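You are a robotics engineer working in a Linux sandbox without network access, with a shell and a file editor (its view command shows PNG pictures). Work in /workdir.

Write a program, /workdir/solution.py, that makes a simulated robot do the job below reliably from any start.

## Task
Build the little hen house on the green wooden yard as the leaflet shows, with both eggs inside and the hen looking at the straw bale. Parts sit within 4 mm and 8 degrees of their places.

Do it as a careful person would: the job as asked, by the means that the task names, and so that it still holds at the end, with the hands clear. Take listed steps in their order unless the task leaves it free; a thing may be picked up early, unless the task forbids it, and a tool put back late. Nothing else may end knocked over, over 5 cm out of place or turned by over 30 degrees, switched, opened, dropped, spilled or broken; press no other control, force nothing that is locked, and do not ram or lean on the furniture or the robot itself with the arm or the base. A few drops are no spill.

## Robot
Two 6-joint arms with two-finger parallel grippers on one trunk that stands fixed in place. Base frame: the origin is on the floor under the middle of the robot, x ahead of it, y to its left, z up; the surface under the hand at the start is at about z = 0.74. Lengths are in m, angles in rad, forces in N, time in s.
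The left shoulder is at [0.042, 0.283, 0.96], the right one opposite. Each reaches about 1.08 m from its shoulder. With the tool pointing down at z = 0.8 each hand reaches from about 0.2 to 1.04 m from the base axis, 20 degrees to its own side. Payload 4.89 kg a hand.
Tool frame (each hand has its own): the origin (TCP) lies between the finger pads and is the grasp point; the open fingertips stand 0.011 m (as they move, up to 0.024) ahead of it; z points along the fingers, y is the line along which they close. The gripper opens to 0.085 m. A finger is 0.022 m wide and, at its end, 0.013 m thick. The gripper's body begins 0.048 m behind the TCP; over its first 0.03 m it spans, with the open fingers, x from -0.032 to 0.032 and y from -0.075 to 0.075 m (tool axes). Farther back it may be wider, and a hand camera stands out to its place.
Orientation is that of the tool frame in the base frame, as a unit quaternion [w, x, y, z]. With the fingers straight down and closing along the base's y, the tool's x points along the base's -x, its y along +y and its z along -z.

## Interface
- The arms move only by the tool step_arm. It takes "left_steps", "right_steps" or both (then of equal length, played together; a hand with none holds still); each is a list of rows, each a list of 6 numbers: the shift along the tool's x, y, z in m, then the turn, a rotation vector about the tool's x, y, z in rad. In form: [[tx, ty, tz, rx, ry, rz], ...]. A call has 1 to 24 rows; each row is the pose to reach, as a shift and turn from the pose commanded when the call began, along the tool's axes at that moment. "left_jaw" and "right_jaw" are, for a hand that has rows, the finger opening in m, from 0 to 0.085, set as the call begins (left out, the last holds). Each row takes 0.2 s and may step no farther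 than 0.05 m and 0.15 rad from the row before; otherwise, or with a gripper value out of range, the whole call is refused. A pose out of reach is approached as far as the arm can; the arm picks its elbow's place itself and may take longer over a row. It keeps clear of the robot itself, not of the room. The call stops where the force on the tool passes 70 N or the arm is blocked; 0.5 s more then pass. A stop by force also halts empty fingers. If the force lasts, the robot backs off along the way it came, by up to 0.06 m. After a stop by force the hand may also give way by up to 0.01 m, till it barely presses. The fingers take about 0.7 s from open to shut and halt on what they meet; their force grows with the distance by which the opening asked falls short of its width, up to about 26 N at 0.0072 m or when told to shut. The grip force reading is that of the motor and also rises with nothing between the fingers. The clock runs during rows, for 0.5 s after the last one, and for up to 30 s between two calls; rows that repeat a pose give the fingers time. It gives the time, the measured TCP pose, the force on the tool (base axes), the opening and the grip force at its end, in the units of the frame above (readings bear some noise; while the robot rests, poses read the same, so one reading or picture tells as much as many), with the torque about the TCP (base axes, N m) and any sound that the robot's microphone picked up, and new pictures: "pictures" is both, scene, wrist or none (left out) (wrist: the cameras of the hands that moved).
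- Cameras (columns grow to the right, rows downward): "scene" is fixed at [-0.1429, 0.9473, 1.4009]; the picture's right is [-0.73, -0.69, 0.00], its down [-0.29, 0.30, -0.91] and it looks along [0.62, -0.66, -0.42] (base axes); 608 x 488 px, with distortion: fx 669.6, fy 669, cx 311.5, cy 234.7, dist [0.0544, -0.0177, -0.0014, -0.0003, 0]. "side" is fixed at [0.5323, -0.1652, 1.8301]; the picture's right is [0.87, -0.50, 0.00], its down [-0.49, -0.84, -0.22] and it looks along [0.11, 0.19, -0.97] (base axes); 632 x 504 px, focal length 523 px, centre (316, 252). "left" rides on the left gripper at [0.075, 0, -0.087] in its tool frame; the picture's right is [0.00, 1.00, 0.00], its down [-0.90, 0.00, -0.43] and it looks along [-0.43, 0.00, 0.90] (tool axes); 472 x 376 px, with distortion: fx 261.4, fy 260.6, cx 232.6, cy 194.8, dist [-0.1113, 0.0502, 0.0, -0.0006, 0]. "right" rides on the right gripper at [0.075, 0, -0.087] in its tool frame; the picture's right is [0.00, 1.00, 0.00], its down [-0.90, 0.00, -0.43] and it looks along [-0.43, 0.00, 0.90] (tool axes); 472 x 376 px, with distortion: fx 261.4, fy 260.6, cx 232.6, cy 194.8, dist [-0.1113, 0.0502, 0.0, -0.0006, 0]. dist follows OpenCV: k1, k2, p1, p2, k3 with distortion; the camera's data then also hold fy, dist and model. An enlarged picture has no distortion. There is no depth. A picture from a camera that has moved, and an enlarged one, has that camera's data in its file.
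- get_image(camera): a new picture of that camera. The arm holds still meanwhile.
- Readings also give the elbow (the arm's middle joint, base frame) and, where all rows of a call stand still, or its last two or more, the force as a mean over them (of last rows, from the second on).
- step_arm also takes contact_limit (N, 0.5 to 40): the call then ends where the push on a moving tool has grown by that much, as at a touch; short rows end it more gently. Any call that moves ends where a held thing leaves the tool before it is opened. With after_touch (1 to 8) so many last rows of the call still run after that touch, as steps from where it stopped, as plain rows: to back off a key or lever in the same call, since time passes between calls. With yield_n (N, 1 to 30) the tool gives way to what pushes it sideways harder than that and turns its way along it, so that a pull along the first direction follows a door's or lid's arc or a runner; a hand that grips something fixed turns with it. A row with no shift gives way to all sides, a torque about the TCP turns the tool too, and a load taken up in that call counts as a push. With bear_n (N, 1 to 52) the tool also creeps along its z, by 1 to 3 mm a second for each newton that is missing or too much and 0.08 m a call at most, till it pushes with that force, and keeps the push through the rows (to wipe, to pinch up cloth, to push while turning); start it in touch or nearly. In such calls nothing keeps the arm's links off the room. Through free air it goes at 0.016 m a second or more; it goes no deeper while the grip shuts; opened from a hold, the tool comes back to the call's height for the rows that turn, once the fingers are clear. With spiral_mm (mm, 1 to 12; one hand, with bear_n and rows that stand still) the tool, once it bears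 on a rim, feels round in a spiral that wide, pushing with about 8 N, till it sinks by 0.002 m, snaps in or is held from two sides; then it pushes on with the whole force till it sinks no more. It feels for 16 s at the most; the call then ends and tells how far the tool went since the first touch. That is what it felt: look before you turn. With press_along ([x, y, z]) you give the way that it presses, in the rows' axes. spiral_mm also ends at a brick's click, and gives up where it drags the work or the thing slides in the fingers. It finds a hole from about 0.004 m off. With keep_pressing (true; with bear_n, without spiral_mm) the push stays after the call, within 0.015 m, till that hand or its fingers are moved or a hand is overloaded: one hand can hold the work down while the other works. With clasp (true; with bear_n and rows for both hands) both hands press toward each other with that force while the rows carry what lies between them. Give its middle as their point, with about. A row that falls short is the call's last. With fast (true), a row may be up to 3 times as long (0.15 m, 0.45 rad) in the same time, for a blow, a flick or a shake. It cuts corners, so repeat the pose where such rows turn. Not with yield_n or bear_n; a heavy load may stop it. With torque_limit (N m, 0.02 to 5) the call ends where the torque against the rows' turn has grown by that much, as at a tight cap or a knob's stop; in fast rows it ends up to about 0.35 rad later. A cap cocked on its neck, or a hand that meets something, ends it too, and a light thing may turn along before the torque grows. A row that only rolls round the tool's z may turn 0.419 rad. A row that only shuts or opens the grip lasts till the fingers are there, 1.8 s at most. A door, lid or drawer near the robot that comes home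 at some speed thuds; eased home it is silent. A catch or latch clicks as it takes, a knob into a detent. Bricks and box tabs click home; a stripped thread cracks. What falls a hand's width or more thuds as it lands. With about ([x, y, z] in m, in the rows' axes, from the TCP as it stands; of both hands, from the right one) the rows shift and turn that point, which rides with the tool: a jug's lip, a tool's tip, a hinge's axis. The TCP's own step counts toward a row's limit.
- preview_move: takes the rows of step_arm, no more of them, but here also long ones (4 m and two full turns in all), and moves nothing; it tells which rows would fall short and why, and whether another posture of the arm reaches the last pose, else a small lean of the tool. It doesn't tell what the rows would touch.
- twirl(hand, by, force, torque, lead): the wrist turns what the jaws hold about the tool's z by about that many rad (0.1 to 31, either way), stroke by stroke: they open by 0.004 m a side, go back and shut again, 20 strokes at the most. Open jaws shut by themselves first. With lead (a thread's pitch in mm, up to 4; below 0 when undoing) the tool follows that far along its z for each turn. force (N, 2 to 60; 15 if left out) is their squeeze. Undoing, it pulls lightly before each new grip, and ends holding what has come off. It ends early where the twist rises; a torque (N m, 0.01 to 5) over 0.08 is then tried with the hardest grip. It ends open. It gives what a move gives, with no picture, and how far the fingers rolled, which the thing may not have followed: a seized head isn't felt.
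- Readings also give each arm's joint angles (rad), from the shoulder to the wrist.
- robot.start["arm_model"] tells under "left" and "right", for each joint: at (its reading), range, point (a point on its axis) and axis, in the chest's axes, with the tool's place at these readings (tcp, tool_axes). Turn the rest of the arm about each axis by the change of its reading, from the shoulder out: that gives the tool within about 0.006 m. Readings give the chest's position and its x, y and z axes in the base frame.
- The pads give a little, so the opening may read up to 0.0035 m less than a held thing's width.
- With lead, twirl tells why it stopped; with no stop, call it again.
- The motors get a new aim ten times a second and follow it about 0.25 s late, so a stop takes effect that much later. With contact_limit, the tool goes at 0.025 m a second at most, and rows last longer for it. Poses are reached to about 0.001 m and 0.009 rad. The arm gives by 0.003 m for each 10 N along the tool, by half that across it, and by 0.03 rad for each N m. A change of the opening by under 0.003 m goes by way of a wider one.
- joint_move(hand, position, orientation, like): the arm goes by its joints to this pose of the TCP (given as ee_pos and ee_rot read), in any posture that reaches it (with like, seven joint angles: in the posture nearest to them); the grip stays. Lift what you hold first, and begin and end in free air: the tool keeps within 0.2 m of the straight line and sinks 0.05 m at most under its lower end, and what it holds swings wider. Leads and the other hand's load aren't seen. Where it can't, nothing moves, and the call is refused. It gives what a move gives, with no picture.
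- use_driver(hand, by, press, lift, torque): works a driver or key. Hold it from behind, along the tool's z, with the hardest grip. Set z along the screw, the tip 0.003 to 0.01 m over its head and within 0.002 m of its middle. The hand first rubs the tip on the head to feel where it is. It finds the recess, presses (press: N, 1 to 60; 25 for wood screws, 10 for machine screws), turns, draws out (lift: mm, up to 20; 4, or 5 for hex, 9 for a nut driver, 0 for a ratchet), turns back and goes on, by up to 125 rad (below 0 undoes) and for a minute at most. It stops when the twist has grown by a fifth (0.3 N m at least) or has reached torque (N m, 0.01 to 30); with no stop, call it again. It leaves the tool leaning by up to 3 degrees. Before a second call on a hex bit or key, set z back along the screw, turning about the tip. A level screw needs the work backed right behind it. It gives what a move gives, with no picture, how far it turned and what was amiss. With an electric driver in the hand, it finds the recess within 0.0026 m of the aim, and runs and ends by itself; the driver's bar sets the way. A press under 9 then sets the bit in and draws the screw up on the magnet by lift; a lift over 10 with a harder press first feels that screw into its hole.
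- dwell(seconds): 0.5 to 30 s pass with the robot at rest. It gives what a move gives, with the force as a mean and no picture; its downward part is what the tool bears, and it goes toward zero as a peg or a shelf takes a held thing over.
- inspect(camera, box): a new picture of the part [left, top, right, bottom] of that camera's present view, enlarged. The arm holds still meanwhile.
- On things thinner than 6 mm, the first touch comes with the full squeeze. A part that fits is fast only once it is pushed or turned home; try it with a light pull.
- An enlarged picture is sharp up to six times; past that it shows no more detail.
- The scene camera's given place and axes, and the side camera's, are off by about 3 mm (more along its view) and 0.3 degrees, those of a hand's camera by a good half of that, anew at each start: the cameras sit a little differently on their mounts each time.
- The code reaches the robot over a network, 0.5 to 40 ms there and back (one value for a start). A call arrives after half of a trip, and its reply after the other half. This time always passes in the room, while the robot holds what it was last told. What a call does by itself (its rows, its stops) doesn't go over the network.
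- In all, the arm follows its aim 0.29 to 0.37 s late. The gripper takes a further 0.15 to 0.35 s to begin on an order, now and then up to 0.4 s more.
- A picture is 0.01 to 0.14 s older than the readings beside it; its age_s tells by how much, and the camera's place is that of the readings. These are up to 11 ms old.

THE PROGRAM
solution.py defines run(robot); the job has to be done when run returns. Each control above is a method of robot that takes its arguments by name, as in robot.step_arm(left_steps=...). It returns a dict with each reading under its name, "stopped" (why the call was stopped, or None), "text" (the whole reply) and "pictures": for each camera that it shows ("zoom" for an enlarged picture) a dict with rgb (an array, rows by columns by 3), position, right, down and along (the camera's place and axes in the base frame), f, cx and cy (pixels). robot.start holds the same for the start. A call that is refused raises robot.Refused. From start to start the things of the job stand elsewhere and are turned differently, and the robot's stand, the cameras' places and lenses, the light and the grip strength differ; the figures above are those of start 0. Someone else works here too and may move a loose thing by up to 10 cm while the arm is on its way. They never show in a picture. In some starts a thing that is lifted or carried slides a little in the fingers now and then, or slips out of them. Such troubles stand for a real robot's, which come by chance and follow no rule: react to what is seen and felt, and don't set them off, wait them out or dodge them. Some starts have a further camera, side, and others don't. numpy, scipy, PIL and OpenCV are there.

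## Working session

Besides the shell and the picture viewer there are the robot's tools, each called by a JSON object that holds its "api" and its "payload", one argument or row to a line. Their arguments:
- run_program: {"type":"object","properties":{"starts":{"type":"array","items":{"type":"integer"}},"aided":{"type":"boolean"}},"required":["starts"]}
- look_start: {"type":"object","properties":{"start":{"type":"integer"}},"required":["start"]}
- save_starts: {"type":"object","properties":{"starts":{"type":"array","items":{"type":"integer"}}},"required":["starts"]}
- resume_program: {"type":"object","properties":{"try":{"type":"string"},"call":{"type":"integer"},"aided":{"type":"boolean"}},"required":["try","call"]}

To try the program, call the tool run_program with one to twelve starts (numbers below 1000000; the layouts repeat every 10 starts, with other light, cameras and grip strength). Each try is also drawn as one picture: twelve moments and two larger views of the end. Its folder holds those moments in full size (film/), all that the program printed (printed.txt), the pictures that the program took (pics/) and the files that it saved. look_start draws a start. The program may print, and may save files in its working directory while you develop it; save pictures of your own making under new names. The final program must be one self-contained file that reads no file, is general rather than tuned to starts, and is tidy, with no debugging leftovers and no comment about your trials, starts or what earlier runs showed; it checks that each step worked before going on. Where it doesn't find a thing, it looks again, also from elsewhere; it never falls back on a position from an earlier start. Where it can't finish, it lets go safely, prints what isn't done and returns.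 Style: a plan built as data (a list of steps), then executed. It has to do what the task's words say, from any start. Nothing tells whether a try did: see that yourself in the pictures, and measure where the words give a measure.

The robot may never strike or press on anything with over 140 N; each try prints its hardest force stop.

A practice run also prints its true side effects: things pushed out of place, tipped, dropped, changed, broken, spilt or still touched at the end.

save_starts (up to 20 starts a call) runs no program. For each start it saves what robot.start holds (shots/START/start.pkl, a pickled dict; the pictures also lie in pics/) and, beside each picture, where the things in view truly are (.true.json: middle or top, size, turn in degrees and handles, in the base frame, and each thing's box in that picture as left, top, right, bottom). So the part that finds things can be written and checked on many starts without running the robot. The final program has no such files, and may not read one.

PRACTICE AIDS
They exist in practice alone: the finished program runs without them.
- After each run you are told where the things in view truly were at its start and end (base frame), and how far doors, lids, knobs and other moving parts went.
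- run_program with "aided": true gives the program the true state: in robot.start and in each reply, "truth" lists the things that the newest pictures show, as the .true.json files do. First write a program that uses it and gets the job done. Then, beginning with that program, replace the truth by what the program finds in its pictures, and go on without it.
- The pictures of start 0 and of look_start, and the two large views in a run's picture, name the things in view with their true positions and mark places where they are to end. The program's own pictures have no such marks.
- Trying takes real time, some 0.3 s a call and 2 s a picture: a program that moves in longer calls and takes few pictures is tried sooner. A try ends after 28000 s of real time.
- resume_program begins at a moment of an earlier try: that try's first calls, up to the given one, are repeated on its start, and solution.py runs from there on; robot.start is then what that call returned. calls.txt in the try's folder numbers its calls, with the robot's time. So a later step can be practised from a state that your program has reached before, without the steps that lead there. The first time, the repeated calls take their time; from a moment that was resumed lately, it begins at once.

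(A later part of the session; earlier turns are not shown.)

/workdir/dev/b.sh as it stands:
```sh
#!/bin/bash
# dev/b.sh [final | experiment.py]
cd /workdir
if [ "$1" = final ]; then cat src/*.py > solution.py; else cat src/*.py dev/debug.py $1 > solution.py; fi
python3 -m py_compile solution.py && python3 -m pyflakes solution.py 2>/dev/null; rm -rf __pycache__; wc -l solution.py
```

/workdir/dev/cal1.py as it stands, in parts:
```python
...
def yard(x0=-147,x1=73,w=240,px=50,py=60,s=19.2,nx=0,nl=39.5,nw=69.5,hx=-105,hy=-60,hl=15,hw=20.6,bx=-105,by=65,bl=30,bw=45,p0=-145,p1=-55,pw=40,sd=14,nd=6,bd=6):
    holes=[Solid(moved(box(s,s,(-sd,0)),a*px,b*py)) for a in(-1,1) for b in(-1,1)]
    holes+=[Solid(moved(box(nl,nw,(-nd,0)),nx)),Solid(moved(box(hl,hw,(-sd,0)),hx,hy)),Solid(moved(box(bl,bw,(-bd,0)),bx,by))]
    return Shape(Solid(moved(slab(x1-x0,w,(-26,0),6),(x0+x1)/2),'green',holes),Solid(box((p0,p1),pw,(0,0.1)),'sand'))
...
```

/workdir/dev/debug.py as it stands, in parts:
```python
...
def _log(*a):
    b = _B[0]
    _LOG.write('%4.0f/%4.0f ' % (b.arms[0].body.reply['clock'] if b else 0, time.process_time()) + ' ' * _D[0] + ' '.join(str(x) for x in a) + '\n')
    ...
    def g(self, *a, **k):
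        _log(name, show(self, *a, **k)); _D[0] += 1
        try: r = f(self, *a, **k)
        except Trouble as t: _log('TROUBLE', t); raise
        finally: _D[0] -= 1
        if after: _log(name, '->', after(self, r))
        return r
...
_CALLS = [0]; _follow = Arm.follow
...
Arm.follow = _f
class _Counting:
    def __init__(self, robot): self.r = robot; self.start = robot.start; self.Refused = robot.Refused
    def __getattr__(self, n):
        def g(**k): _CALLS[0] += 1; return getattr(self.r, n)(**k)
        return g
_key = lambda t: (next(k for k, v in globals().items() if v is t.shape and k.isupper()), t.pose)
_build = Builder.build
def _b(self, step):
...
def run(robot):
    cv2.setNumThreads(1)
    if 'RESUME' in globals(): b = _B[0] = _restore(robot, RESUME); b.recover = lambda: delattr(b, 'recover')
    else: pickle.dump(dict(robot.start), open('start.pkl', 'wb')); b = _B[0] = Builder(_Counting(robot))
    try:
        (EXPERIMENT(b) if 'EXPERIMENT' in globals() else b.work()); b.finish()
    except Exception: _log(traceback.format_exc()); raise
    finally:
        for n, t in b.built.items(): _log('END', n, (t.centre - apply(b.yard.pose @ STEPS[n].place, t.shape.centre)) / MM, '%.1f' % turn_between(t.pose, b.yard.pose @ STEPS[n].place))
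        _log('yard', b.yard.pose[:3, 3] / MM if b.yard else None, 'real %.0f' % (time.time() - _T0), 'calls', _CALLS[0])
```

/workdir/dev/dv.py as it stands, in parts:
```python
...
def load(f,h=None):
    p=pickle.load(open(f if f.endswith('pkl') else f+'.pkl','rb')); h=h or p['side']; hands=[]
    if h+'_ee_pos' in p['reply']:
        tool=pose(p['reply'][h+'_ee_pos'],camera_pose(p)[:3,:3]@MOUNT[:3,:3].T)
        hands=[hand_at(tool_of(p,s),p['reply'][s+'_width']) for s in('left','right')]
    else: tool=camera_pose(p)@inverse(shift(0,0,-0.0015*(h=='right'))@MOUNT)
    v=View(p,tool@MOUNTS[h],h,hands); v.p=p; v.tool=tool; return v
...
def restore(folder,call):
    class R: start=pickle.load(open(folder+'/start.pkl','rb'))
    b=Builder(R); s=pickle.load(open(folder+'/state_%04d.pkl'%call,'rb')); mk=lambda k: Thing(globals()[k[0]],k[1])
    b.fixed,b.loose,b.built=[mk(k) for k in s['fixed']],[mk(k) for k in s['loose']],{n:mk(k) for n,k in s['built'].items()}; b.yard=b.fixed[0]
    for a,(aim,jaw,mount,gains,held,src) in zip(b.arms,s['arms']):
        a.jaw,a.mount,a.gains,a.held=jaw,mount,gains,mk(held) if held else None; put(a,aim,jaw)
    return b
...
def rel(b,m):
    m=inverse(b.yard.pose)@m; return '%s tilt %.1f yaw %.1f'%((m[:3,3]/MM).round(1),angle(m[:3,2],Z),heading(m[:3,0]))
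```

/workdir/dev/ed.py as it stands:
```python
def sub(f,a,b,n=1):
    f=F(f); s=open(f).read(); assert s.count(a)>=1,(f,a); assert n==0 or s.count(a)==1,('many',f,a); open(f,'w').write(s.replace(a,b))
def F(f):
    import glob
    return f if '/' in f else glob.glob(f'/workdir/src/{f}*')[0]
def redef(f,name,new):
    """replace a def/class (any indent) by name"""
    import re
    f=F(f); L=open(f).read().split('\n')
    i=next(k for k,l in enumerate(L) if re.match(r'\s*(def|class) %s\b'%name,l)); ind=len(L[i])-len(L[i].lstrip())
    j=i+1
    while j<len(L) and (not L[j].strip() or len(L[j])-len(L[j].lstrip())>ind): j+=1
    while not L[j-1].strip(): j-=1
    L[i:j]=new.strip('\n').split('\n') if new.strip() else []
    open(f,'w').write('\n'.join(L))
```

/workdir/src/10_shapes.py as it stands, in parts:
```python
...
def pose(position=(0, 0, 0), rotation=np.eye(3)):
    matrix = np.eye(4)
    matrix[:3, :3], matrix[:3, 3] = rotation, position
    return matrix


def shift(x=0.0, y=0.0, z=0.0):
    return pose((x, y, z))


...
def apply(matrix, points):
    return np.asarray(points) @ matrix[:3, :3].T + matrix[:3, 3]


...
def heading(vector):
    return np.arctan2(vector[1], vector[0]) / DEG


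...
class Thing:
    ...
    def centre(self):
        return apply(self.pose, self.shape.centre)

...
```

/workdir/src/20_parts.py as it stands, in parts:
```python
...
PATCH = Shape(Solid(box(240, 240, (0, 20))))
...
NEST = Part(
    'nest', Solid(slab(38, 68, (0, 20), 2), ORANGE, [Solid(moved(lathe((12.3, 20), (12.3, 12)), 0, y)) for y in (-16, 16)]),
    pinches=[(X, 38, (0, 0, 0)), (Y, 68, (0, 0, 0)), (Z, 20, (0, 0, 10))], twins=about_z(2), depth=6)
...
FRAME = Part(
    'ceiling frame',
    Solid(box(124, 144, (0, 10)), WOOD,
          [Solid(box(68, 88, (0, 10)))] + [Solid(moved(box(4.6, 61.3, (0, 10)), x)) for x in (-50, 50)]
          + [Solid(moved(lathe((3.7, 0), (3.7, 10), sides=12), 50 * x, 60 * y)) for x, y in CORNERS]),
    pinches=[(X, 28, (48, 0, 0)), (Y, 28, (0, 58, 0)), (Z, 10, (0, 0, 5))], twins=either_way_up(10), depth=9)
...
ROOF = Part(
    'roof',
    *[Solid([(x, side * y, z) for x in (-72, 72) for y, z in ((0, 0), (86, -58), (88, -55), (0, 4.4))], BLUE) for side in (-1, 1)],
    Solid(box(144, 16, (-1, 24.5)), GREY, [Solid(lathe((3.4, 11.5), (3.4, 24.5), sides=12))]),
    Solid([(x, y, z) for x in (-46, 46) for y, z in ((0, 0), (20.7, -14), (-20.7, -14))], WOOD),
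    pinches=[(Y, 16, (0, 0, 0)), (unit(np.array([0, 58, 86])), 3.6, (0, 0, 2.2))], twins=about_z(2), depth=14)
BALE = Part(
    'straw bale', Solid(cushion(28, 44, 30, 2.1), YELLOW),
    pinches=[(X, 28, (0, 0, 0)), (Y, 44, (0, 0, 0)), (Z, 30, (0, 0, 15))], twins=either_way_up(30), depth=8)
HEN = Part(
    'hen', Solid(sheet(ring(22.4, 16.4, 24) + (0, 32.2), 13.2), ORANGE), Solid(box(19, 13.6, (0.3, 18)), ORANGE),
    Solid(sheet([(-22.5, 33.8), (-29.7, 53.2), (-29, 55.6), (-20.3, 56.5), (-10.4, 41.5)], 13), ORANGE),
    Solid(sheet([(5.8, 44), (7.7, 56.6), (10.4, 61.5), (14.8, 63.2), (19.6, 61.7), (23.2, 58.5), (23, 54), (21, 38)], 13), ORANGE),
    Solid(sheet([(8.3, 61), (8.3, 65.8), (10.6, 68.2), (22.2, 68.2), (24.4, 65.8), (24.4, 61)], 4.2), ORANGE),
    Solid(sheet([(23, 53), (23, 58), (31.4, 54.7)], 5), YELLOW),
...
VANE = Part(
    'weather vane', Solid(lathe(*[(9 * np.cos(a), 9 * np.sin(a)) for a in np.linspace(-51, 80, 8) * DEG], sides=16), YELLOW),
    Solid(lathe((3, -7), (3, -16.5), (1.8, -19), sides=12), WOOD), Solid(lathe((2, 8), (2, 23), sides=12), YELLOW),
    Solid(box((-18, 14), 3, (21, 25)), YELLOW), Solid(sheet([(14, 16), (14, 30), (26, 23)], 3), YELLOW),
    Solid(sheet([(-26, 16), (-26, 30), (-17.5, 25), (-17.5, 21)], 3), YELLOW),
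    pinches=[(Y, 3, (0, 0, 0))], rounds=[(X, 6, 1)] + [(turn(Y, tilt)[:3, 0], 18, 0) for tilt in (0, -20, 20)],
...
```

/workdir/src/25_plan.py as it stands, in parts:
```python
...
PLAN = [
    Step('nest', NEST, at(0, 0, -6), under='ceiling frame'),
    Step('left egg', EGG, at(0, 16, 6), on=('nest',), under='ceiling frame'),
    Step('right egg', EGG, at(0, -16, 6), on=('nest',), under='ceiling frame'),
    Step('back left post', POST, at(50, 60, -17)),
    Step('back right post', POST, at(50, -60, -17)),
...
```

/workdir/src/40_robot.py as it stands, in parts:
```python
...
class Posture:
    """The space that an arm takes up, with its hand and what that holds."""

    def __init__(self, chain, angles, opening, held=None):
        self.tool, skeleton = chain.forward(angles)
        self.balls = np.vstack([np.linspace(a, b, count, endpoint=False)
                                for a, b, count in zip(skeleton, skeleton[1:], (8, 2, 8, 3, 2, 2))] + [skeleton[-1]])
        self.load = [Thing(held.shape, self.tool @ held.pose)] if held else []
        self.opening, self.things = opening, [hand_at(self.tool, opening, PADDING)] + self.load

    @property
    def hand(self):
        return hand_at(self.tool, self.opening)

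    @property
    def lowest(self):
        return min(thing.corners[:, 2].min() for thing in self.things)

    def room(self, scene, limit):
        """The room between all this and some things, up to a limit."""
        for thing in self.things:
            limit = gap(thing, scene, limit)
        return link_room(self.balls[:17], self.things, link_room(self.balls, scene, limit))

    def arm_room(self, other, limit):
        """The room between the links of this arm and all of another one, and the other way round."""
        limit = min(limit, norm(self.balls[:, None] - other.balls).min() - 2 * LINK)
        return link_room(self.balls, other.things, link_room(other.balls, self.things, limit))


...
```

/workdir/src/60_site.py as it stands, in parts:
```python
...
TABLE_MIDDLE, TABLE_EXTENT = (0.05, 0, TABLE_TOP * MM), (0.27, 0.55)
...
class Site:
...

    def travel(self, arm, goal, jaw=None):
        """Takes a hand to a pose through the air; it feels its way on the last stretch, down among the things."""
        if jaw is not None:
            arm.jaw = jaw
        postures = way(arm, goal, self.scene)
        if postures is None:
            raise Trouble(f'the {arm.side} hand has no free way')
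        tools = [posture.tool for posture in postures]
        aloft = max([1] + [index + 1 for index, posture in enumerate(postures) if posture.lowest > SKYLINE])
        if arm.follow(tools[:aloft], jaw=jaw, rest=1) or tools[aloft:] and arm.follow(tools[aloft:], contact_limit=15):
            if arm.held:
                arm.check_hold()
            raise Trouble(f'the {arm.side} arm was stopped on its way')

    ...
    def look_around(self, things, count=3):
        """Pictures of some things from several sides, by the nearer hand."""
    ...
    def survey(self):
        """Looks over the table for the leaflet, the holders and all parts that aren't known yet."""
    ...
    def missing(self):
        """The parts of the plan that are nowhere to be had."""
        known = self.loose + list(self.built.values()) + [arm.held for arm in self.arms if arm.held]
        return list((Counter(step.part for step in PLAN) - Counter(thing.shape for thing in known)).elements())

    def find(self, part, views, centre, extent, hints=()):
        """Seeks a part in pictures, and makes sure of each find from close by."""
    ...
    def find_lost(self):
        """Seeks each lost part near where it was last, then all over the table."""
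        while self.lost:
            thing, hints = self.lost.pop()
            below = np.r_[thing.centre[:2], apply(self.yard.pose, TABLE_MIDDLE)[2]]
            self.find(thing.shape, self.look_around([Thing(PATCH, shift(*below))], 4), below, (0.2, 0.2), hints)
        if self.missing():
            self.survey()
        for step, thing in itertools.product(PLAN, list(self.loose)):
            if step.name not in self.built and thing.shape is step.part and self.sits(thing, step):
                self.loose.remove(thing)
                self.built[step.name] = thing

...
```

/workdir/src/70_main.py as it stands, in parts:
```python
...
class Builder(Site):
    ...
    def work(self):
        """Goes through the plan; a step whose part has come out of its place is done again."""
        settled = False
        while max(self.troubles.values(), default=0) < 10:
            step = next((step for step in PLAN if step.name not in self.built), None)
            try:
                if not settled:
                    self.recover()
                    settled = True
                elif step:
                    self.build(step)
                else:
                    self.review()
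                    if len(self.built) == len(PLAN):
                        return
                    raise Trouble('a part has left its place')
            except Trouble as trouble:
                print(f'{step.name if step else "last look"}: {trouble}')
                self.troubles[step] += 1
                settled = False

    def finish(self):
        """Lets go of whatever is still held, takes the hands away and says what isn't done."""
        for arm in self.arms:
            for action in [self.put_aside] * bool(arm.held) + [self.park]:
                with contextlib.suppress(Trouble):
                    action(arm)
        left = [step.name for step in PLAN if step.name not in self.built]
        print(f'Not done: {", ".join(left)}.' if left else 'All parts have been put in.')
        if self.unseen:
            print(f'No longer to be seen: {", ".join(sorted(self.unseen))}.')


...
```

```bash
cd /workdir && cat > dev/t12.py <<'E'
exec(open('/workdir/dev/dv.py').read())
for r in ['012_start40','012_start45','013_start41','013_start42','013_start44','013_start46','013_start48','013_start50']:
    D='/workdir/runs/'+r
    fs=sorted(glob.glob(D+'/state_*'))
    if not fs: continue
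    b=restore(D,int(fs[0][-8:-4]))
    print(r,b.yard.pose[:3,3].round(3),heading(b.yard.pose[:3,0]).round(1))
    for t in b.loose:
        if t.shape in (VANE,HEN,BALE,ROOF,FRAME,NEST): print('   ',t.shape.name,rel(b,t.pose))
E
python3 dev/t12.py
```

```text
013_start41 [0.78 0.07 0.77] -0.1
    hen [-116.2 -368.9  -21.1] tilt 1.0 yaw -89.6
    roof [149.5 360.2  29.3] tilt 2.6 yaw 177.6
    nest [  13.1 -468.9  -34.1] tilt 0.3 yaw -67.9
    straw bale [-143.6 -177.2    3.2] tilt 178.6 yaw -54.8
    ceiling frame [-91.7 364.8 -25.8] tilt 0.2 yaw 62.7
013_start42 [0.68 0.12 0.77] -0.1
    hen [-116.4 -369.9  -20.6] tilt 0.5 yaw -90.2
    roof [120.4 408.   29.7] tilt 2.7 yaw -76.1
    nest [174.  -66.6 -26. ] tilt 0.0 yaw 130.1
    straw bale [-125.5 -206.8  -27. ] tilt 1.2 yaw -73.3
    ceiling frame [-103.9  371.9  -26. ] tilt 0.2 yaw -25.3
013_start44 [0.72 0.03 0.77] 0.1
    hen [-117.4 -369.6  -20.7] tilt 0.6 yaw -90.2
    roof [116.8 378.9  29.8] tilt 2.7 yaw -173.8
    nest [ -49.5 -175.9  -26. ] tilt 0.7 yaw -136.0
    weather vane [ 183.5 -395.7  -24.8] tilt 68.6 yaw -150.5
    straw bale [-151.4 -201.9    2.8] tilt 178.8 yaw 136.5
    ceiling frame [-57.5 314.  -25.5] tilt 0.1 yaw -4.7
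013_start46 [0.68 0.07 0.77] -0.0
    hen [-116.5 -370.1  -20.8] tilt 0.8 yaw -90.1
    roof [130.1 366.6  29.5] tilt 2.7 yaw 106.3
    nest [180.5 -67.7 -26.8] tilt 12.1 yaw 148.0
    weather vane [ -72.3 -229.1  -17. ] tilt 104.6 yaw -68.1
    straw bale [-158.3 -229.5    3.2] tilt 179.0 yaw 163.3
    ceiling frame [-82.1 356.  -26.1] tilt 0.2 yaw 16.7
013_start48 [ 0.72 -0.07  0.77] -0.0
    hen [-116.6 -369.9  -20.5] tilt 0.4 yaw -90.7
    roof [140.3 349.7  32.4] tilt 4.6 yaw 19.7
    nest [206.9 -76.3 -34. ] tilt 0.3 yaw -167.9
    weather vane [ 112.  -102.4  -16.9] tilt 96.1 yaw -75.3
    straw bale [-142.2 -225.7  -26.2] tilt 1.3 yaw 27.8
    ceiling frame [-87.4 320.1 -25.6] tilt 0.1 yaw -0.0
013_start50 [0.72 0.03 0.77] 0.1
    hen [-117.7 -369.8  -20.7] tilt 0.4 yaw -90.4
    roof [124.9 396.8  29.4] tilt 2.4 yaw -177.9
    nest [148.9 -92.1 -26.1] tilt 0.1 yaw -176.1
    weather vane [-136.1 -145.9  -16.8] tilt 105.5 yaw -77.0
    straw bale [-144.7 -236.6    3.2] tilt 178.7 yaw -155.4
    ceiling frame [-55.5 362.9 -25.7] tilt 0.2 yaw -70.3
```

```bash
cd /workdir && ls shots/0 shots/0/pics | head -20; python3 - <<'E'
import json,glob
for s in range(20):
    out={}
    for f in glob.glob(f'shots/{s}/pics/*.true.json'):
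        d=json.load(open(f)); d=d['things'] if isinstance(d,dict) else d
        for t in d:
            if 'vane' in t['name']: out[t['name']]=t
    print(s,[(k,v.get('centre') or v.get('middle'),v.get('size'),v.get('yaw')) for k,v in out.items()])
E
```

```text
shots/0:
pics
start.pkl

shots/0/pics:
000_left.json
000_left.png
000_left.true.json
000_right.json
000_right.png
000_right.true.json
000_scene.json
000_scene.png
000_scene.true.json
000_side.json
000_side.png
000_side.true.json
0 [('weather vane', [0.584, -0.122, 0.756], [0.052, 0.018, 0.049], -77.0)]
1 [('weather vane', [0.603, -0.202, 0.765], [0.052, 0.018, 0.049], -147.0)]
2 [('weather vane', [0.664, -0.214, 0.77], [0.052, 0.018, 0.049], -92.0)]
3 [('weather vane', [0.807, -0.261, 0.751], [0.052, 0.018, 0.049], -133.0)]
4 [('weather vane', [0.908, -0.365, 0.751], [0.052, 0.018, 0.049], -151.0)]
5 [('weather vane', [0.816, -0.451, 0.749], [0.052, 0.018, 0.049], 128.0)]
6 [('weather vane', [0.598, -0.156, 0.756], [0.052, 0.018, 0.049], -68.0)]
7 [('weather vane', [0.748, -0.304, 0.756], [0.052, 0.018, 0.049], -75.0)]
8 [('weather vane', [0.832, -0.179, 0.756], [0.052, 0.018, 0.049], -75.0)]
9 [('weather vane', [0.506, -0.264, 0.765], [0.052, 0.018, 0.049], -45.0)]
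10 [('weather vane', [0.584, -0.122, 0.756], [0.052, 0.018, 0.049], -77.0)]
11 [('weather vane', [0.603, -0.202, 0.765], [0.052, 0.018, 0.049], -147.0)]
12 [('weather vane', [0.664, -0.214, 0.77], [0.052, 0.018, 0.049], -92.0)]
13 [('weather vane', [0.807, -0.261, 0.751], [0.052, 0.018, 0.049], -133.0)]
14 [('weather vane', [0.908, -0.366, 0.751], [0.052, 0.018, 0.049], -151.0)]
15 [('weather vane', [0.816, -0.451, 0.749], [0.052, 0.018, 0.049], 128.0)]
16 [('weather vane', [0.598, -0.156, 0.756], [0.052, 0.018, 0.049], -68.0)]
17 [('weather vane', [0.748, -0.304, 0.756], [0.052, 0.018, 0.049], -75.0)]
18 [('weather vane', [0.832, -0.179, 0.756], [0.052, 0.018, 0.049], -75.0)]
19 [('weather vane', [0.506, -0.264, 0.765], [0.052, 0.018, 0.049], -45.0)]
```

```bash
cd /workdir && for r in 013_start41 013_start42 013_start44 013_start46 013_start48 013_start50; do echo == $r; cat runs/$r/printed.txt | head -20; grep -n "find weather\|build ======== weather" runs/$r/log.txt | head -5; tail -1 runs/$r/log.txt; done
```

```text
== 013_start41
back wall: the right arm was stopped on its way
front wall: the doorway wall didn't come up freely
front gable: the fingers missed the gable
weather vane: the right hand has no free way
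weather vane: the right hand has no free way
weather vane: the right hand has no free way
weather vane: the right hand has no free way
weather vane: the right hand has no free way
weather vane: the right hand has no free way
weather vane: the right hand has no free way
weather vane: the right hand has no free way
weather vane: the right hand has no free way
weather vane: the right hand has no free way
weather vane: the right hand has no free way
weather vane: the right hand has no free way
Not done: weather vane.
58: 301/  98    find weather vane
217: 988/ 233    find weather vane
456:1922/ 442 build ======== weather vane call 826
1940/ 450 yard [774.94  74.98 773.74] real 2812 calls 829
== 013_start42
ceiling frame: the place for the ceiling frame has moved
nest: the nest has to go in first
nest: the nest isn't to be seen
nest: the nest isn't to be seen
nest: the nest isn't to be seen
nest: the nest isn't to be seen
nest: the nest isn't to be seen
nest: the nest isn't to be seen
nest: the nest isn't to be seen
nest: the nest isn't to be seen
nest: no hand can get at the nest
nest: no hand can get at the nest
nest: no hand can get at the nest
Not done: nest, left egg, right egg, back left post, back wall, left wall, ceiling frame, back gable, front gable, roof, straw bale, hen, weather vane.
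58: 316/ 104    find weather vane
340:1747/ 450    find weather vane
5526/2075 yard [674.77 124.96 773.69] real 8850 calls 1753
== 013_start44
back wall: the back wall didn't go in
right wall: the window wall isn't to be seen
right wall: the window wall isn't to be seen
right wall: the window wall isn't to be seen
back wall: the plain wall was hemmed in
right wall: the window wall isn't to be seen
right wall: the window wall isn't to be seen
right wall: the window wall isn't to be seen
right wall: the window wall isn't to be seen
right wall: the window wall isn't to be seen
right wall: the window wall isn't to be seen
right wall: the window wall isn't to be seen
right wall: the window wall isn't to be seen
right wall: the window wall isn't to be seen
Not done: right wall, front wall, ceiling frame, back gable, front gable, roof, straw bale, hen, weather vane.
61: 301/ 100    find weather vane
2363/1066 yard [724.86  25.13 773.68] real 4005 calls 995
== 013_start46
left wall: the fingers missed the window wall
straw bale: the straw bale didn't go in
weather vane: the fingers missed the weather vane
nest: the nest isn't to be seen
nest: the nest isn't to be seen
nest: the nest isn't to be seen
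nest: the nest isn't to be seen
nest: the nest isn't to be seen
nest: the nest isn't to be seen
nest: the nest isn't to be seen
nest: the nest isn't to be seen
nest: the nest isn't to be seen
nest: the nest isn't to be seen
nest: the nest isn't to be seen
nest: the nest isn't to be seen
Not done: nest, left egg, right egg, front right post, front wall, roof, weather vane.
58: 317/ 105    find weather vane
425:1765/ 372 build ======== weather vane call 815
464:1985/ 451   find weather vane
5220/1445 yard [674.95  74.37 774.25] real 7919 calls 1873
== 013_start48
right wall: the fingers missed the window wall
right wall: the fingers missed the window wall
right wall: the fingers missed the window wall
right wall: the fingers missed the window wall
right wall: the fingers missed the window wall
weather vane: the right hand has no free way
nest: the nest has to go in first
nest: the nest isn't to be seen
nest: the nest isn't to be seen
nest: the nest isn't to be seen
nest: the nest isn't to be seen
nest: the nest isn't to be seen
nest: the nest isn't to be seen
nest: the nest isn't to be seen
nest: the nest isn't to be seen
nest: the yard isn't to be seen
nest: the yard isn't to be seen
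nest: the left hand has no free way
Not done: nest, left egg, right egg, back left post, back right post, back wall, left wall, roof, weather vane.
58: 305/  99    find weather vane
496:2071/ 415 build ======== weather vane call 897
614:2870/ 673   find weather vane
642:3045/ 752    find weather vane
5720/1681 yard [724.77 -75.05 488.18] real 8862 calls 1947
== 013_start50
front left post: the front left post didn't go in
straw bale: the straw bale won't go in
straw bale: the left arm was stopped on its way
hen: the hen didn't go in
roof: the roof has to go in first
weather vane: the weather vane was hemmed in
The hen house is built.
53: 277/  86    find weather vane
570:2427/ 529 build ======== weather vane call 986
601:2580/ 593   find weather vane
607:2606/ 600 build ======== weather vane call 1031
2732/ 624 yard [724.9   24.56 773.63] real 4145 calls 1084
```

```bash
cd /workdir && python3 - <<'E'
exec(open('dev/ed.py').read())
sub('60','''        while self.lost:
            thing, hints = self.lost.pop()
            below = np.r_[thing.centre[:2], apply(self.yard.pose, TABLE_MIDDLE)[2]]
            self.find(thing.shape, self.look_around([Thing(PATCH, shift(*below))], 4), below, (0.2, 0.2), hints)
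        if self.missing():
            self.survey()
''','''        sought = [thing.shape for thing, _ in self.lost] + [self.next_step.part] * bool(self.next_step)
        while self.lost:
            thing, hints = self.lost.pop()
            below = np.r_[thing.centre[:2], apply(self.yard.pose, TABLE_MIDDLE)[2]]
            self.find(thing.shape, self.look_around([Thing(PATCH, shift(*below))], 4), below, (0.2, 0.2), hints)
        if set(sought) & set(self.missing()):
            self.survey()
''')
sub('60','''sought = [thing.shape for thing, _ in self.lost] + [self.next_step.part] * bool(self.next_step)''','''sought = [thing.shape for thing, _ in self.lost] + [step.part for step in self.to_do[:1]]''')
sub('60','''        """Seeks each lost part near where it was last, then all over the table."""''','''        """Seeks each lost part near where it was last; failing that, or if the next step lacks its part, all over the table."""''')
sub('60','''    def travel(self, arm, goal, jaw=None):''','''    @property
    def to_do(self):
        return [step for step in PLAN if step.name not in self.built]

    def travel(self, arm, goal, jaw=None):''')
sub('70','''            step = next((step for step in PLAN if step.name not in self.built), None)
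''','''            step = next(iter(self.to_do), None)
''')
sub('70','''                    if len(self.built) == len(PLAN):
''','''                    if not self.to_do:
''')
sub('70','''        left = [step.name for step in PLAN if step.name not in self.built]
        print(f'Not done: {", ".join(left)}.' if left else 'All parts have been put in.')
''','''        print(f'Not done: {", ".join(step.name for step in self.to_do)}.' if self.to_do else 'All parts have been put in.')
''')
sub('dev/debug.py','''        def g(**k): _CALLS[0] += 1; return getattr(self.r, n)(**k)
''','''        def g(**k):
            if _B[0] and (_B[0].arms[0].body.reply['clock'] > _LIMIT[0] or time.time() - _T0 > _LIMIT[1] or os.path.exists('/workdir/STOP')): raise _Abort()
            _CALLS[0] += 1; return getattr(self.r, n)(**k)
''')
sub('dev/debug.py','''class _Counting:''','''class _Abort(Exception): pass
_LIMIT = [3600, 4500]
class _Counting:''')
sub('dev/debug.py','''    except Exception: _log(traceback.format_exc()); raise
''','''    except _Abort: print('DEV ABORT')
    except Exception: _log(traceback.format_exc()); raise
''')
sub('dev/debug.py',"""'real %.0f' % (time.time() - _T0), 'calls', _CALLS[0])""","""'real %.0f' % (time.time() - _T0), 'calls', _CALLS[0], 'MB', __import__('resource').getrusage(0).ru_maxrss // 1024)""")
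E
dev/b.sh; free -m; df -h /workdir | tail -1; du -sh runs
```

```text
2069 solution.py
               total        used        free      shared  buff/cache   available
Mem:            3987         385        3504          13         330        3601
Swap:              0           0           0
/dev/vda        252G  2.9G   79G   4% /
1.4G	runs
```

{"api": "run_program", "payload": {
  "starts": [51,52,53,55,57,59,64,66]
}}

```text
start 51: the program ran to its end; ended at 1554 s after 723 calls; force stops 0; side effects: none; picture: runs/016_start51/film.png
truly, at the start (base frame, m): grooved post middle [0.66, 0.252, 0.805], turned -90.0 degrees; grooved post middle [0.735, 0.252, 0.805], turned -90.0 degrees; grooved post middle [0.81, 0.252, 0.805], turned -90.0 degrees; grooved post middle [0.885, 0.252, 0.805], turned -90.0 degrees; plain wall middle [0.858, -0.185, 0.791], turned 0.0 degrees; window wall middle [0.858, -0.229, 0.791], turned 0.0 degrees; doorway wall middle [0.858, -0.273, 0.791], turned 0.0 degrees; window wall middle [0.858, -0.317, 0.791], turned 0.0 degrees; ceiling frame middle [0.684, 0.44, 0.753], turned -27.0 degrees; roof gable middle [0.858, -0.095, 0.786], turned 0.0 degrees; roof gable middle [0.858, -0.139, 0.786], turned 0.0 degrees; hen house roof middle [0.925, 0.434, 0.786], turned -93.0 degrees; weather vane middle [0.603, -0.202, 0.765], turned -147.0 degrees; nesting block middle [0.787, -0.394, 0.75], turned 22.0 degrees; wooden egg middle [0.73, -0.215, 0.776], turned -90.0 degrees; wooden egg middle [0.658, -0.215, 0.776], turned -90.0 degrees
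truly, at the end (base frame, m): grooved post middle [0.725, 0.016, 0.809], turned -90.0 degrees; grooved post middle [0.725, 0.136, 0.809], turned -90.0 degrees; grooved post middle [0.825, 0.136, 0.809], turned -90.0 degrees; grooved post middle [0.825, 0.016, 0.809], turned -90.0 degrees; plain wall middle [0.826, 0.076, 0.813], turned 90.0 degrees; window wall middle [0.775, 0.137, 0.813], turned 0.0 degrees; doorway wall middle [0.726, 0.076, 0.813], turned 90.0 degrees; window wall middle [0.775, 0.016, 0.813], turned 0.0 degrees; ceiling frame middle [0.776, 0.076, 0.859], turned -90.0 degrees; roof gable middle [0.826, 0.076, 0.884], turned 90.0 degrees; roof gable middle [0.726, 0.075, 0.884], turned 90.0 degrees; hen house roof middle [0.777, 0.076, 0.896], turned -89.0 degrees; weather vane middle [0.777, 0.076, 0.95], turned -89.0 degrees; nesting block middle [0.775, 0.076, 0.778], turned 90.0 degrees; wooden egg middle [0.776, 0.092, 0.797], turned -94.0 degrees; wooden egg middle [0.775, 0.06, 0.797], turned -90.0 degrees
All parts have been put in.

start 52: the program ran to its end; ended at 1641 s after 786 calls; force stops 0; side effects: none; picture: runs/016_start52/film.png
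truly, at the start (base frame, m): grooved post middle [0.56, 0.302, 0.805], turned -90.0 degrees; grooved post middle [0.635, 0.302, 0.805], turned -90.0 degrees; grooved post middle [0.71, 0.302, 0.805], turned -90.0 degrees; grooved post middle [0.785, 0.302, 0.805], turned -90.0 degrees; plain wall middle [0.758, -0.135, 0.791], turned 0.0 degrees; window wall middle [0.758, -0.179, 0.791], turned 0.0 degrees; doorway wall middle [0.758, -0.223, 0.791], turned 0.0 degrees; window wall middle [0.758, -0.267, 0.791], turned 0.0 degrees; ceiling frame middle [0.572, 0.497, 0.753], turned 65.0 degrees; roof gable middle [0.758, -0.045, 0.786], turned 0.0 degrees; roof gable middle [0.758, -0.089, 0.786], turned 0.0 degrees; hen house roof middle [0.795, 0.533, 0.786], turned 14.0 degrees; weather vane middle [0.664, -0.214, 0.77], turned -92.0 degrees; nesting block middle [0.849, 0.058, 0.758], turned -140.0 degrees; wooden egg middle [0.63, -0.165, 0.776], turned -90.0 degrees; wooden egg middle [0.558, -0.165, 0.776], turned -90.0 degrees
truly, at the end (base frame, m): grooved post middle [0.625, 0.065, 0.809], turned -90.0 degrees; grooved post middle [0.625, 0.185, 0.809], turned -91.0 degrees; grooved post middle [0.725, 0.185, 0.809], turned -90.0 degrees; grooved post middle [0.725, 0.065, 0.809], turned -90.0 degrees; plain wall middle [0.726, 0.124, 0.813], turned 90.0 degrees; window wall middle [0.675, 0.185, 0.813], turned 0.0 degrees; doorway wall middle [0.625, 0.125, 0.813], turned 90.0 degrees; window wall middle [0.674, 0.064, 0.813], turned 0.0 degrees; ceiling frame middle [0.675, 0.125, 0.859], turned 90.0 degrees; roof gable middle [0.725, 0.125, 0.884], turned -90.0 degrees; roof gable middle [0.624, 0.125, 0.884], turned -90.0 degrees; hen house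 roof middle [0.674, 0.125, 0.896], turned 90.0 degrees; weather vane middle [0.674, 0.125, 0.95], turned -90.0 degrees; nesting block middle [0.675, 0.125, 0.778], turned -90.0 degrees; wooden egg middle [0.675, 0.141, 0.797], turned -94.0 degrees; wooden egg middle [0.674, 0.108, 0.797], turned -90.0 degrees
All parts have been put in.

start 53: the program ran to its end; ended at 1800 s after 778 calls; force stops 0; side effects: none; picture: runs/016_start53/film.png
truly, at the start (base frame, m): grooved post middle [0.51, 0.302, 0.805], turned -90.0 degrees; grooved post middle [0.585, 0.302, 0.805], turned -90.0 degrees; grooved post middle [0.66, 0.302, 0.805], turned -90.0 degrees; grooved post middle [0.735, 0.302, 0.805], turned -90.0 degrees; plain wall middle [0.708, -0.135, 0.791], turned 0.0 degrees; window wall middle [0.708, -0.179, 0.791], turned 0.0 degrees; doorway wall middle [0.708, -0.223, 0.791], turned 0.0 degrees; window wall middle [0.708, -0.267, 0.791], turned 0.0 degrees; ceiling frame middle [0.538, 0.507, 0.753], turned 8.0 degrees; roof gable middle [0.708, -0.045, 0.786], turned 0.0 degrees; roof gable middle [0.708, -0.089, 0.786], turned 0.0 degrees; hen house roof middle [0.769, 0.485, 0.786], turned 56.0 degrees; weather vane middle [0.807, -0.261, 0.751], turned -133.0 degrees; nesting block middle [0.509, -0.344, 0.75], turned -160.0 degrees; wooden egg middle [0.58, -0.165, 0.776], turned -90.0 degrees; wooden egg middle [0.508, -0.165, 0.776], turned -90.0 degrees
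truly, at the end (base frame, m): grooved post middle [0.575, 0.065, 0.809], turned -90.0 degrees; grooved post middle [0.575, 0.185, 0.809], turned -90.0 degrees; grooved post middle [0.675, 0.185, 0.809], turned -90.0 degrees; grooved post middle [0.675, 0.065, 0.809], turned -90.0 degrees; plain wall middle [0.674, 0.124, 0.813], turned 90.0 degrees; window wall middle [0.625, 0.185, 0.813], turned 0.0 degrees; doorway wall middle [0.575, 0.125, 0.813], turned 90.0 degrees; window wall middle [0.625, 0.064, 0.813], turned 0.0 degrees; ceiling frame middle [0.624, 0.124, 0.859], turned -90.0 degrees; roof gable middle [0.674, 0.124, 0.884], turned -90.0 degrees; roof gable middle [0.574, 0.125, 0.884], turned -90.0 degrees; hen house roof middle [0.625, 0.124, 0.896], turned 90.0 degrees; weather vane middle [0.625, 0.124, 0.95], turned -90.0 degrees; nesting block middle [0.625, 0.125, 0.778], turned -90.0 degrees; wooden egg middle [0.625, 0.142, 0.797], turned -92.0 degrees; wooden egg middle [0.624, 0.109, 0.797], turned -91.0 degrees
weather vane: the weather vane was hemmed in
All parts have been put in.

start 55: the program ran to its end; ended at 2665 s after 1037 calls; force stops 0; side effects: none; picture: runs/016_start55/film.png
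truly, at the start (base frame, m): grooved post middle [0.71, 0.152, 0.805], turned -90.0 degrees; grooved post middle [0.785, 0.152, 0.805], turned -90.0 degrees; grooved post middle [0.86, 0.152, 0.805], turned -90.0 degrees; grooved post middle [0.935, 0.152, 0.805], turned -90.0 degrees; plain wall middle [0.908, -0.284, 0.791], turned 0.0 degrees; window wall middle [0.908, -0.328, 0.791], turned 0.0 degrees; doorway wall middle [0.908, -0.372, 0.791], turned 0.0 degrees; window wall middle [0.908, -0.416, 0.791], turned 0.0 degrees; ceiling frame middle [0.73, 0.344, 0.753], turned 75.0 degrees; roof gable middle [0.908, -0.195, 0.786], turned 0.0 degrees; roof gable middle [0.908, -0.239, 0.786], turned 0.0 degrees; hen house roof middle [0.958, 0.312, 0.786], turned -169.0 degrees; weather vane middle [0.816, -0.451, 0.749], turned 128.0 degrees; nesting block middle [0.78, -0.22, 0.758], turned -90.0 degrees; wooden egg middle [0.78, -0.315, 0.776], turned -90.0 degrees; wooden egg middle [0.708, -0.315, 0.776], turned -90.0 degrees
truly, at the end (base frame, m): grooved post middle [0.775, -0.085, 0.809], turned -90.0 degrees; grooved post middle [0.775, 0.036, 0.809], turned -90.0 degrees; grooved post middle [0.875, 0.036, 0.809], turned -90.0 degrees; grooved post middle [0.875, -0.084, 0.809], turned -90.0 degrees; plain wall middle [0.874, -0.023, 0.813], turned 90.0 degrees; window wall middle [0.825, 0.036, 0.813], turned 0.0 degrees; doorway wall middle [0.774, -0.024, 0.813], turned 90.0 degrees; window wall middle [0.825, -0.084, 0.813], turned 0.0 degrees; ceiling frame middle [0.826, -0.025, 0.859], turned 90.0 degrees; roof gable middle [0.876, -0.025, 0.884], turned 90.0 degrees; roof gable middle [0.776, -0.026, 0.884], turned 90.0 degrees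; hen house roof middle [0.825, -0.025, 0.896], turned -90.0 degrees; weather vane middle [0.895, -0.379, 0.774], turned 132.0 degrees; nesting block middle [0.824, -0.024, 0.778], turned -90.0 degrees; wooden egg middle [0.824, -0.008, 0.797], turned -89.0 degrees; wooden egg middle [0.825, -0.04, 0.797], turned -86.0 degrees
back wall: the plain wall isn't to be seen
front gable: the gable isn't to be seen
hen: the fingers missed the hen
weather vane: the weather vane was hemmed in
ceiling frame: no hand can get at the ceiling frame
DEV ABORT

start 57: the program ran to its end; ended at 1535 s after 701 calls; force stops 0; side effects: none; picture: runs/016_start57/film.png
truly, at the start (base frame, m): grooved post middle [0.71, 0.102, 0.805], turned -90.0 degrees; grooved post middle [0.785, 0.102, 0.805], turned -90.0 degrees; grooved post middle [0.86, 0.102, 0.805], turned -90.0 degrees; grooved post middle [0.935, 0.102, 0.805], turned -90.0 degrees; plain wall middle [0.908, -0.334, 0.791], turned 0.0 degrees; window wall middle [0.908, -0.378, 0.791], turned 0.0 degrees; doorway wall middle [0.908, -0.422, 0.791], turned 0.0 degrees; window wall middle [0.908, -0.466, 0.791], turned 0.0 degrees; ceiling frame middle [0.746, 0.289, 0.753], turned 92.0 degrees; roof gable middle [0.908, -0.245, 0.786], turned 0.0 degrees; roof gable middle [0.908, -0.289, 0.786], turned 0.0 degrees; hen house roof middle [0.953, 0.313, 0.786], turned 65.0 degrees; weather vane middle [0.748, -0.304, 0.756], turned -75.0 degrees; nesting block middle [0.778, -0.545, 0.75], turned -95.0 degrees; wooden egg middle [0.78, -0.365, 0.776], turned -90.0 degrees; wooden egg middle [0.708, -0.365, 0.776], turned -90.0 degrees
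truly, at the end (base frame, m): grooved post middle [0.775, -0.135, 0.809], turned -90.0 degrees; grooved post middle [0.775, -0.015, 0.809], turned -89.0 degrees; grooved post middle [0.875, -0.015, 0.809], turned -90.0 degrees; grooved post middle [0.875, -0.135, 0.809], turned 0.0 degrees; plain wall middle [0.876, -0.075, 0.813], turned 90.0 degrees; window wall middle [0.825, -0.014, 0.813], turned 0.0 degrees; doorway wall middle [0.776, -0.074, 0.813], turned 90.0 degrees; window wall middle [0.825, -0.135, 0.813], turned 0.0 degrees; ceiling frame middle [0.825, -0.075, 0.859], turned 90.0 degrees; roof gable middle [0.875, -0.074, 0.884], turned 90.0 degrees; roof gable middle [0.775, -0.075, 0.884], turned 90.0 degrees; hen house roof middle [0.824, -0.074, 0.896], turned 91.0 degrees; weather vane middle [0.824, -0.075, 0.95], turned -89.0 degrees; nesting block middle [0.825, -0.074, 0.778], turned -90.0 degrees; wooden egg middle [0.825, -0.057, 0.797], turned -92.0 degrees; wooden egg middle [0.826, -0.091, 0.797], turned -89.0 degrees
All parts have been put in.

start 59: the program ran to its end; ended at 1795 s after 820 calls; force stops 0; side effects: none; picture: runs/016_start59/film.png
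truly, at the start (base frame, m): grooved post middle [0.56, 0.302, 0.805], turned -90.0 degrees; grooved post middle [0.635, 0.302, 0.805], turned -90.0 degrees; grooved post middle [0.71, 0.302, 0.805], turned -90.0 degrees; grooved post middle [0.785, 0.302, 0.805], turned -90.0 degrees; plain wall middle [0.758, -0.135, 0.791], turned 0.0 degrees; window wall middle [0.758, -0.179, 0.791], turned 0.0 degrees; doorway wall middle [0.758, -0.223, 0.791], turned 0.0 degrees; window wall middle [0.758, -0.267, 0.791], turned 0.0 degrees; ceiling frame middle [0.588, 0.445, 0.753], turned -90.0 degrees; roof gable middle [0.758, -0.045, 0.786], turned 0.0 degrees; roof gable middle [0.758, -0.089, 0.786], turned 0.0 degrees; hen house roof middle [0.798, 0.446, 0.79], turned 99.0 degrees; weather vane middle [0.506, -0.264, 0.765], turned -45.0 degrees; nesting block middle [0.517, -0.09, 0.758], turned -95.0 degrees; wooden egg middle [0.63, -0.165, 0.776], turned -90.0 degrees; wooden egg middle [0.558, -0.165, 0.776], turned -90.0 degrees
truly, at the end (base frame, m): grooved post middle [0.625, 0.065, 0.809], turned -90.0 degrees; grooved post middle [0.625, 0.185, 0.809], turned -90.0 degrees; grooved post middle [0.725, 0.185, 0.809], turned -90.0 degrees; grooved post middle [0.725, 0.065, 0.809], turned -90.0 degrees; plain wall middle [0.726, 0.124, 0.813], turned 90.0 degrees; window wall middle [0.675, 0.185, 0.813], turned 0.0 degrees; doorway wall middle [0.624, 0.124, 0.813], turned 90.0 degrees; window wall middle [0.674, 0.065, 0.813], turned 0.0 degrees; ceiling frame middle [0.675, 0.124, 0.859], turned -90.0 degrees; roof gable middle [0.725, 0.124, 0.884], turned -90.0 degrees; roof gable middle [0.625, 0.124, 0.884], turned -90.0 degrees; hen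 house roof middle [0.675, 0.124, 0.896], turned 90.0 degrees; weather vane middle [0.675, 0.124, 0.95], turned -90.0 degrees; nesting block middle [0.675, 0.125, 0.778], turned -90.0 degrees; wooden egg middle [0.675, 0.141, 0.797], turned -90.0 degrees; wooden egg middle [0.675, 0.109, 0.797], turned -88.0 degrees
ceiling frame: the ceiling frame isn't where it was
All parts have been put in.

start 64: the program ran to its end; ended at 1850 s after 865 calls; force stops 0; side effects: none; picture: runs/016_start64/film.png
truly, at the start (base frame, m): grooved post middle [0.61, 0.202, 0.805], turned -90.0 degrees; grooved post middle [0.685, 0.202, 0.805], turned -90.0 degrees; grooved post middle [0.76, 0.202, 0.805], turned -90.0 degrees; grooved post middle [0.835, 0.202, 0.805], turned -90.0 degrees; plain wall middle [0.808, -0.234, 0.791], turned 0.0 degrees; window wall middle [0.808, -0.278, 0.791], turned 0.0 degrees; doorway wall middle [0.808, -0.322, 0.791], turned 0.0 degrees; window wall middle [0.808, -0.366, 0.791], turned 0.0 degrees; ceiling frame middle [0.667, 0.339, 0.753], turned -95.0 degrees; roof gable middle [0.808, -0.145, 0.786], turned 0.0 degrees; roof gable middle [0.808, -0.189, 0.786], turned 0.0 degrees; hen house roof middle [0.841, 0.404, 0.786], turned 96.0 degrees; weather vane middle [0.908, -0.365, 0.751], turned -151.0 degrees; nesting block middle [0.676, -0.151, 0.758], turned 134.0 degrees; wooden egg middle [0.68, -0.265, 0.776], turned -90.0 degrees; wooden egg middle [0.608, -0.265, 0.776], turned -90.0 degrees
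truly, at the end (base frame, m): grooved post middle [0.674, -0.035, 0.809], turned -90.0 degrees; grooved post middle [0.674, 0.085, 0.809], turned -90.0 degrees; grooved post middle [0.774, 0.085, 0.809], turned -90.0 degrees; grooved post middle [0.775, -0.035, 0.809], turned -90.0 degrees; plain wall middle [0.775, 0.025, 0.813], turned 90.0 degrees; window wall middle [0.725, 0.085, 0.813], turned 0.0 degrees; doorway wall middle [0.674, 0.025, 0.813], turned 90.0 degrees; window wall middle [0.725, -0.034, 0.813], turned 0.0 degrees; ceiling frame middle [0.724, 0.025, 0.859], turned -90.0 degrees; roof gable middle [0.774, 0.025, 0.884], turned 90.0 degrees; roof gable middle [0.674, 0.025, 0.884], turned 90.0 degrees; hen house roof middle [0.723, 0.025, 0.896], turned 90.0 degrees; weather vane middle [0.723, 0.025, 0.95], turned -89.0 degrees; nesting block middle [0.724, 0.025, 0.778], turned 89.0 degrees; wooden egg middle [0.724, 0.041, 0.797], turned -90.0 degrees; wooden egg middle [0.725, 0.009, 0.797], turned -90.0 degrees
weather vane: the fingers missed the weather vane
All parts have been put in.

start 66: the program ran to its end; ended at 2043 s after 915 calls; force stops 0; side effects: none; picture: runs/016_start66/film.png
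truly, at the start (base frame, m): grooved post middle [0.56, 0.252, 0.805], turned -90.0 degrees; grooved post middle [0.635, 0.252, 0.805], turned -90.0 degrees; grooved post middle [0.71, 0.252, 0.805], turned -90.0 degrees; grooved post middle [0.785, 0.252, 0.805], turned -90.0 degrees; plain wall middle [0.758, -0.185, 0.791], turned 0.0 degrees; window wall middle [0.758, -0.229, 0.791], turned 0.0 degrees; doorway wall middle [0.758, -0.273, 0.791], turned 0.0 degrees; window wall middle [0.758, -0.317, 0.791], turned 0.0 degrees; ceiling frame middle [0.593, 0.431, 0.753], turned -73.0 degrees; roof gable middle [0.758, -0.095, 0.786], turned 0.0 degrees; roof gable middle [0.758, -0.139, 0.786], turned 0.0 degrees; hen house roof middle [0.804, 0.441, 0.786], turned 16.0 degrees; weather vane middle [0.598, -0.156, 0.756], turned -68.0 degrees; nesting block middle [0.858, 0.007, 0.757], turned 59.0 degrees; wooden egg middle [0.63, -0.215, 0.776], turned -90.0 degrees; wooden egg middle [0.558, -0.215, 0.776], turned -90.0 degrees
truly, at the end (base frame, m): grooved post middle [0.624, 0.015, 0.809], turned -90.0 degrees; grooved post middle [0.624, 0.135, 0.809], turned -90.0 degrees; grooved post middle [0.724, 0.135, 0.809], turned -90.0 degrees; grooved post middle [0.725, 0.015, 0.809], turned -90.0 degrees; plain wall middle [0.724, 0.075, 0.813], turned 90.0 degrees; window wall middle [0.674, 0.135, 0.813], turned 0.0 degrees; doorway wall middle [0.624, 0.075, 0.813], turned 90.0 degrees; window wall middle [0.675, 0.014, 0.813], turned 0.0 degrees; ceiling frame middle [0.674, 0.075, 0.859], turned -90.0 degrees; roof gable middle [0.724, 0.075, 0.884], turned 90.0 degrees; roof gable middle [0.624, 0.074, 0.884], turned 90.0 degrees; hen house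 roof middle [0.674, 0.074, 0.896], turned 91.0 degrees; weather vane middle [0.674, 0.075, 0.95], turned -89.0 degrees; nesting block middle [0.675, 0.075, 0.778], turned 90.0 degrees; wooden egg middle [0.675, 0.09, 0.797], turned -87.0 degrees; wooden egg middle [0.675, 0.058, 0.797], turned -88.0 degrees
left wall: the fingers missed the window wall
ceiling frame: the place for the ceiling frame has moved
All parts have been put in.
```

```bash
cd /workdir; for r in runs/016_*; do echo $r $(tail -1 $r/log.txt); done; cp -r src /tmp/src_016; grep -n "TROUBLE\|build ====\|survey\|  find \|recover\|review" runs/016_start55/log.txt | cut -c1-210
```

```text
runs/016_start51 1554/ 401 yard [775.55 74.83 773.97] real 2629 calls 723 MB 211
runs/016_start52 1642/ 406 yard [675.1 124.62 773.74] real 2678 calls 786 MB 212
runs/016_start53 1800/ 492 yard [624.56 125.26 774.18] real 2871 calls 778 MB 211
runs/016_start55 2665/1164 yard [824.95 -24.33 773.88] real 4501 calls 1037 MB 212
runs/016_start57 1535/ 359 yard [825.21 -74.67 774.68] real 2422 calls 701 MB 212
runs/016_start59 1795/ 455 yard [675.25 124.95 773.88] real 2862 calls 820 MB 212
runs/016_start64 1850/ 495 yard [723.96 24.83 774.18] real 3084 calls 865 MB 212
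runs/016_start66 2042/ 489 yard [674.66 75.61 773.89] real 3195 calls 915 MB 212
1:   0/   1 recover 
7:  53/   7   survey 
36: 184/  44    find roof
40: 223/  63    find -> True
41: 223/  63    find gable
45: 256/  75    find -> True
46: 256/  75    find gable
50: 282/  90    find -> False
51: 282/  90    find plain wall
57: 334/ 118    find -> False
58: 334/ 118    find doorway wall
62: 368/ 137    find -> False
63: 368/ 137    find window wall
67: 400/ 159    find -> True
68: 400/ 159    find window wall
74: 458/ 193    find -> False
75: 458/ 193    find nest
79: 498/ 212    find -> True
80: 498/ 212    find weather vane
88: 574/ 246    find -> False
89: 574/ 246    find straw bale
93: 606/ 263    find -> True
94: 606/ 263    find ceiling frame
98: 642/ 273    find -> True
99: 642/ 273   survey -> [('LEAFLET', '[ 241.8 -113.4  -28.6] tilt 0.0 yaw 4.2'), ('POST_RACK', '[ -2.2 177.3 -25.6] tilt 0.0 yaw -0.0'), ('WALL_RACK', '[315.6 -28.3 -28.6] tilt 0.0 yaw 4.3'), ('TRAY', '[ -81.2
100: 642/ 273  review 
101: 642/ 273 build ======== nest call 177
120: 728/ 281 build ======== left egg call 226
137: 780/ 289 build ======== right egg call 251
154: 843/ 298 build ======== back left post call 288
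170: 896/ 302 build ======== back right post call 317
187: 962/ 305 build ======== front left post call 362
204:1029/ 309 build ======== front right post call 406
220:1085/ 314 build ======== back wall call 440
221:1085/ 314  TROUBLE the plain wall isn't to be seen
222:1085/ 314 recover 
227:1108/ 319   survey 
228:1158/ 321    find gable
236:1228/ 351    find -> False
237:1228/ 351    find plain wall
241:1257/ 369    find -> True
242:1257/ 369    find doorway wall
246:1287/ 389    find -> True
247:1287/ 389    find window wall
251:1318/ 411    find -> True
252:1318/ 411    find weather vane
260:1406/ 453    find -> False
261:1406/ 453   survey -> [('LEAFLET', '[ 241.8 -114.1  -28.3] tilt 0.0 yaw 4.1'), ('POST_RACK', '[ -2.2 177.3 -25.6] tilt 0.0 yaw -0.0'), ('WALL_RACK', '[315.6 -28.3 -28.6] tilt 0.0 yaw 4.3'), ('TRAY', '[ -81.
262:1406/ 453  review 
270:1430/ 459 build ======== back wall call 541
284:1491/ 466 build ======== left wall call 573
301:1543/ 474 build ======== right wall call 596
318:1606/ 479 build ======== front wall call 631
337:1668/ 486 build ======== ceiling frame call 665
356:1728/ 497 build ======== back gable call 696
372:1783/ 502 build ======== front gable call 729
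373:1783/ 502  TROUBLE the gable isn't to be seen
374:1783/ 502 recover 
379:1807/ 509   survey 
380:1858/ 512    find gable
384:1880/ 526    find -> True
385:1880/ 526    find weather vane
389:1915/ 543    find -> True
390:1915/ 543   survey -> [('LEAFLET', '[ 241.7 -113.9  -28.4] tilt 0.0 yaw 4.2'), ('POST_RACK', '[ -2.2 177.3 -25.6] tilt 0.0 yaw -0.0'), ('WALL_RACK', '[315.6 -28.3 -28.6] tilt 0.0 yaw 4.3'), ('TRAY', '[ -81.
391:1915/ 543  review 
403:1967/ 555 build ======== front gable call 793
417:2014/ 559 build ======== roof call 821
434:2072/ 566 build ======== straw bale call 855
451:2164/ 630 build ======== hen call 891
454:2219/ 676   TROUBLE the fingers missed the hen
455:2219/ 676  TROUBLE the fingers missed the hen
456:2219/ 676 recover 
461:2268/ 685   find hen
466:2288/ 693   find -> True
467:2288/ 693  review 
481:2314/ 703 build ======== hen call 934
496:2412/ 748 build ======== weather vane call 971
504:2476/ 775  TROUBLE the weather vane was hemmed in
505:2476/ 775 recover 
510:2522/ 784   find weather vane
515:2542/ 795   find -> True
516:2542/ 795  review 
532:2600/ 809 build ======== ceiling frame call 1025
533:2600/1157  TROUBLE no hand can get at the ceiling frame
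534:2600/1157 recover 
539:2650/1162  review 
```

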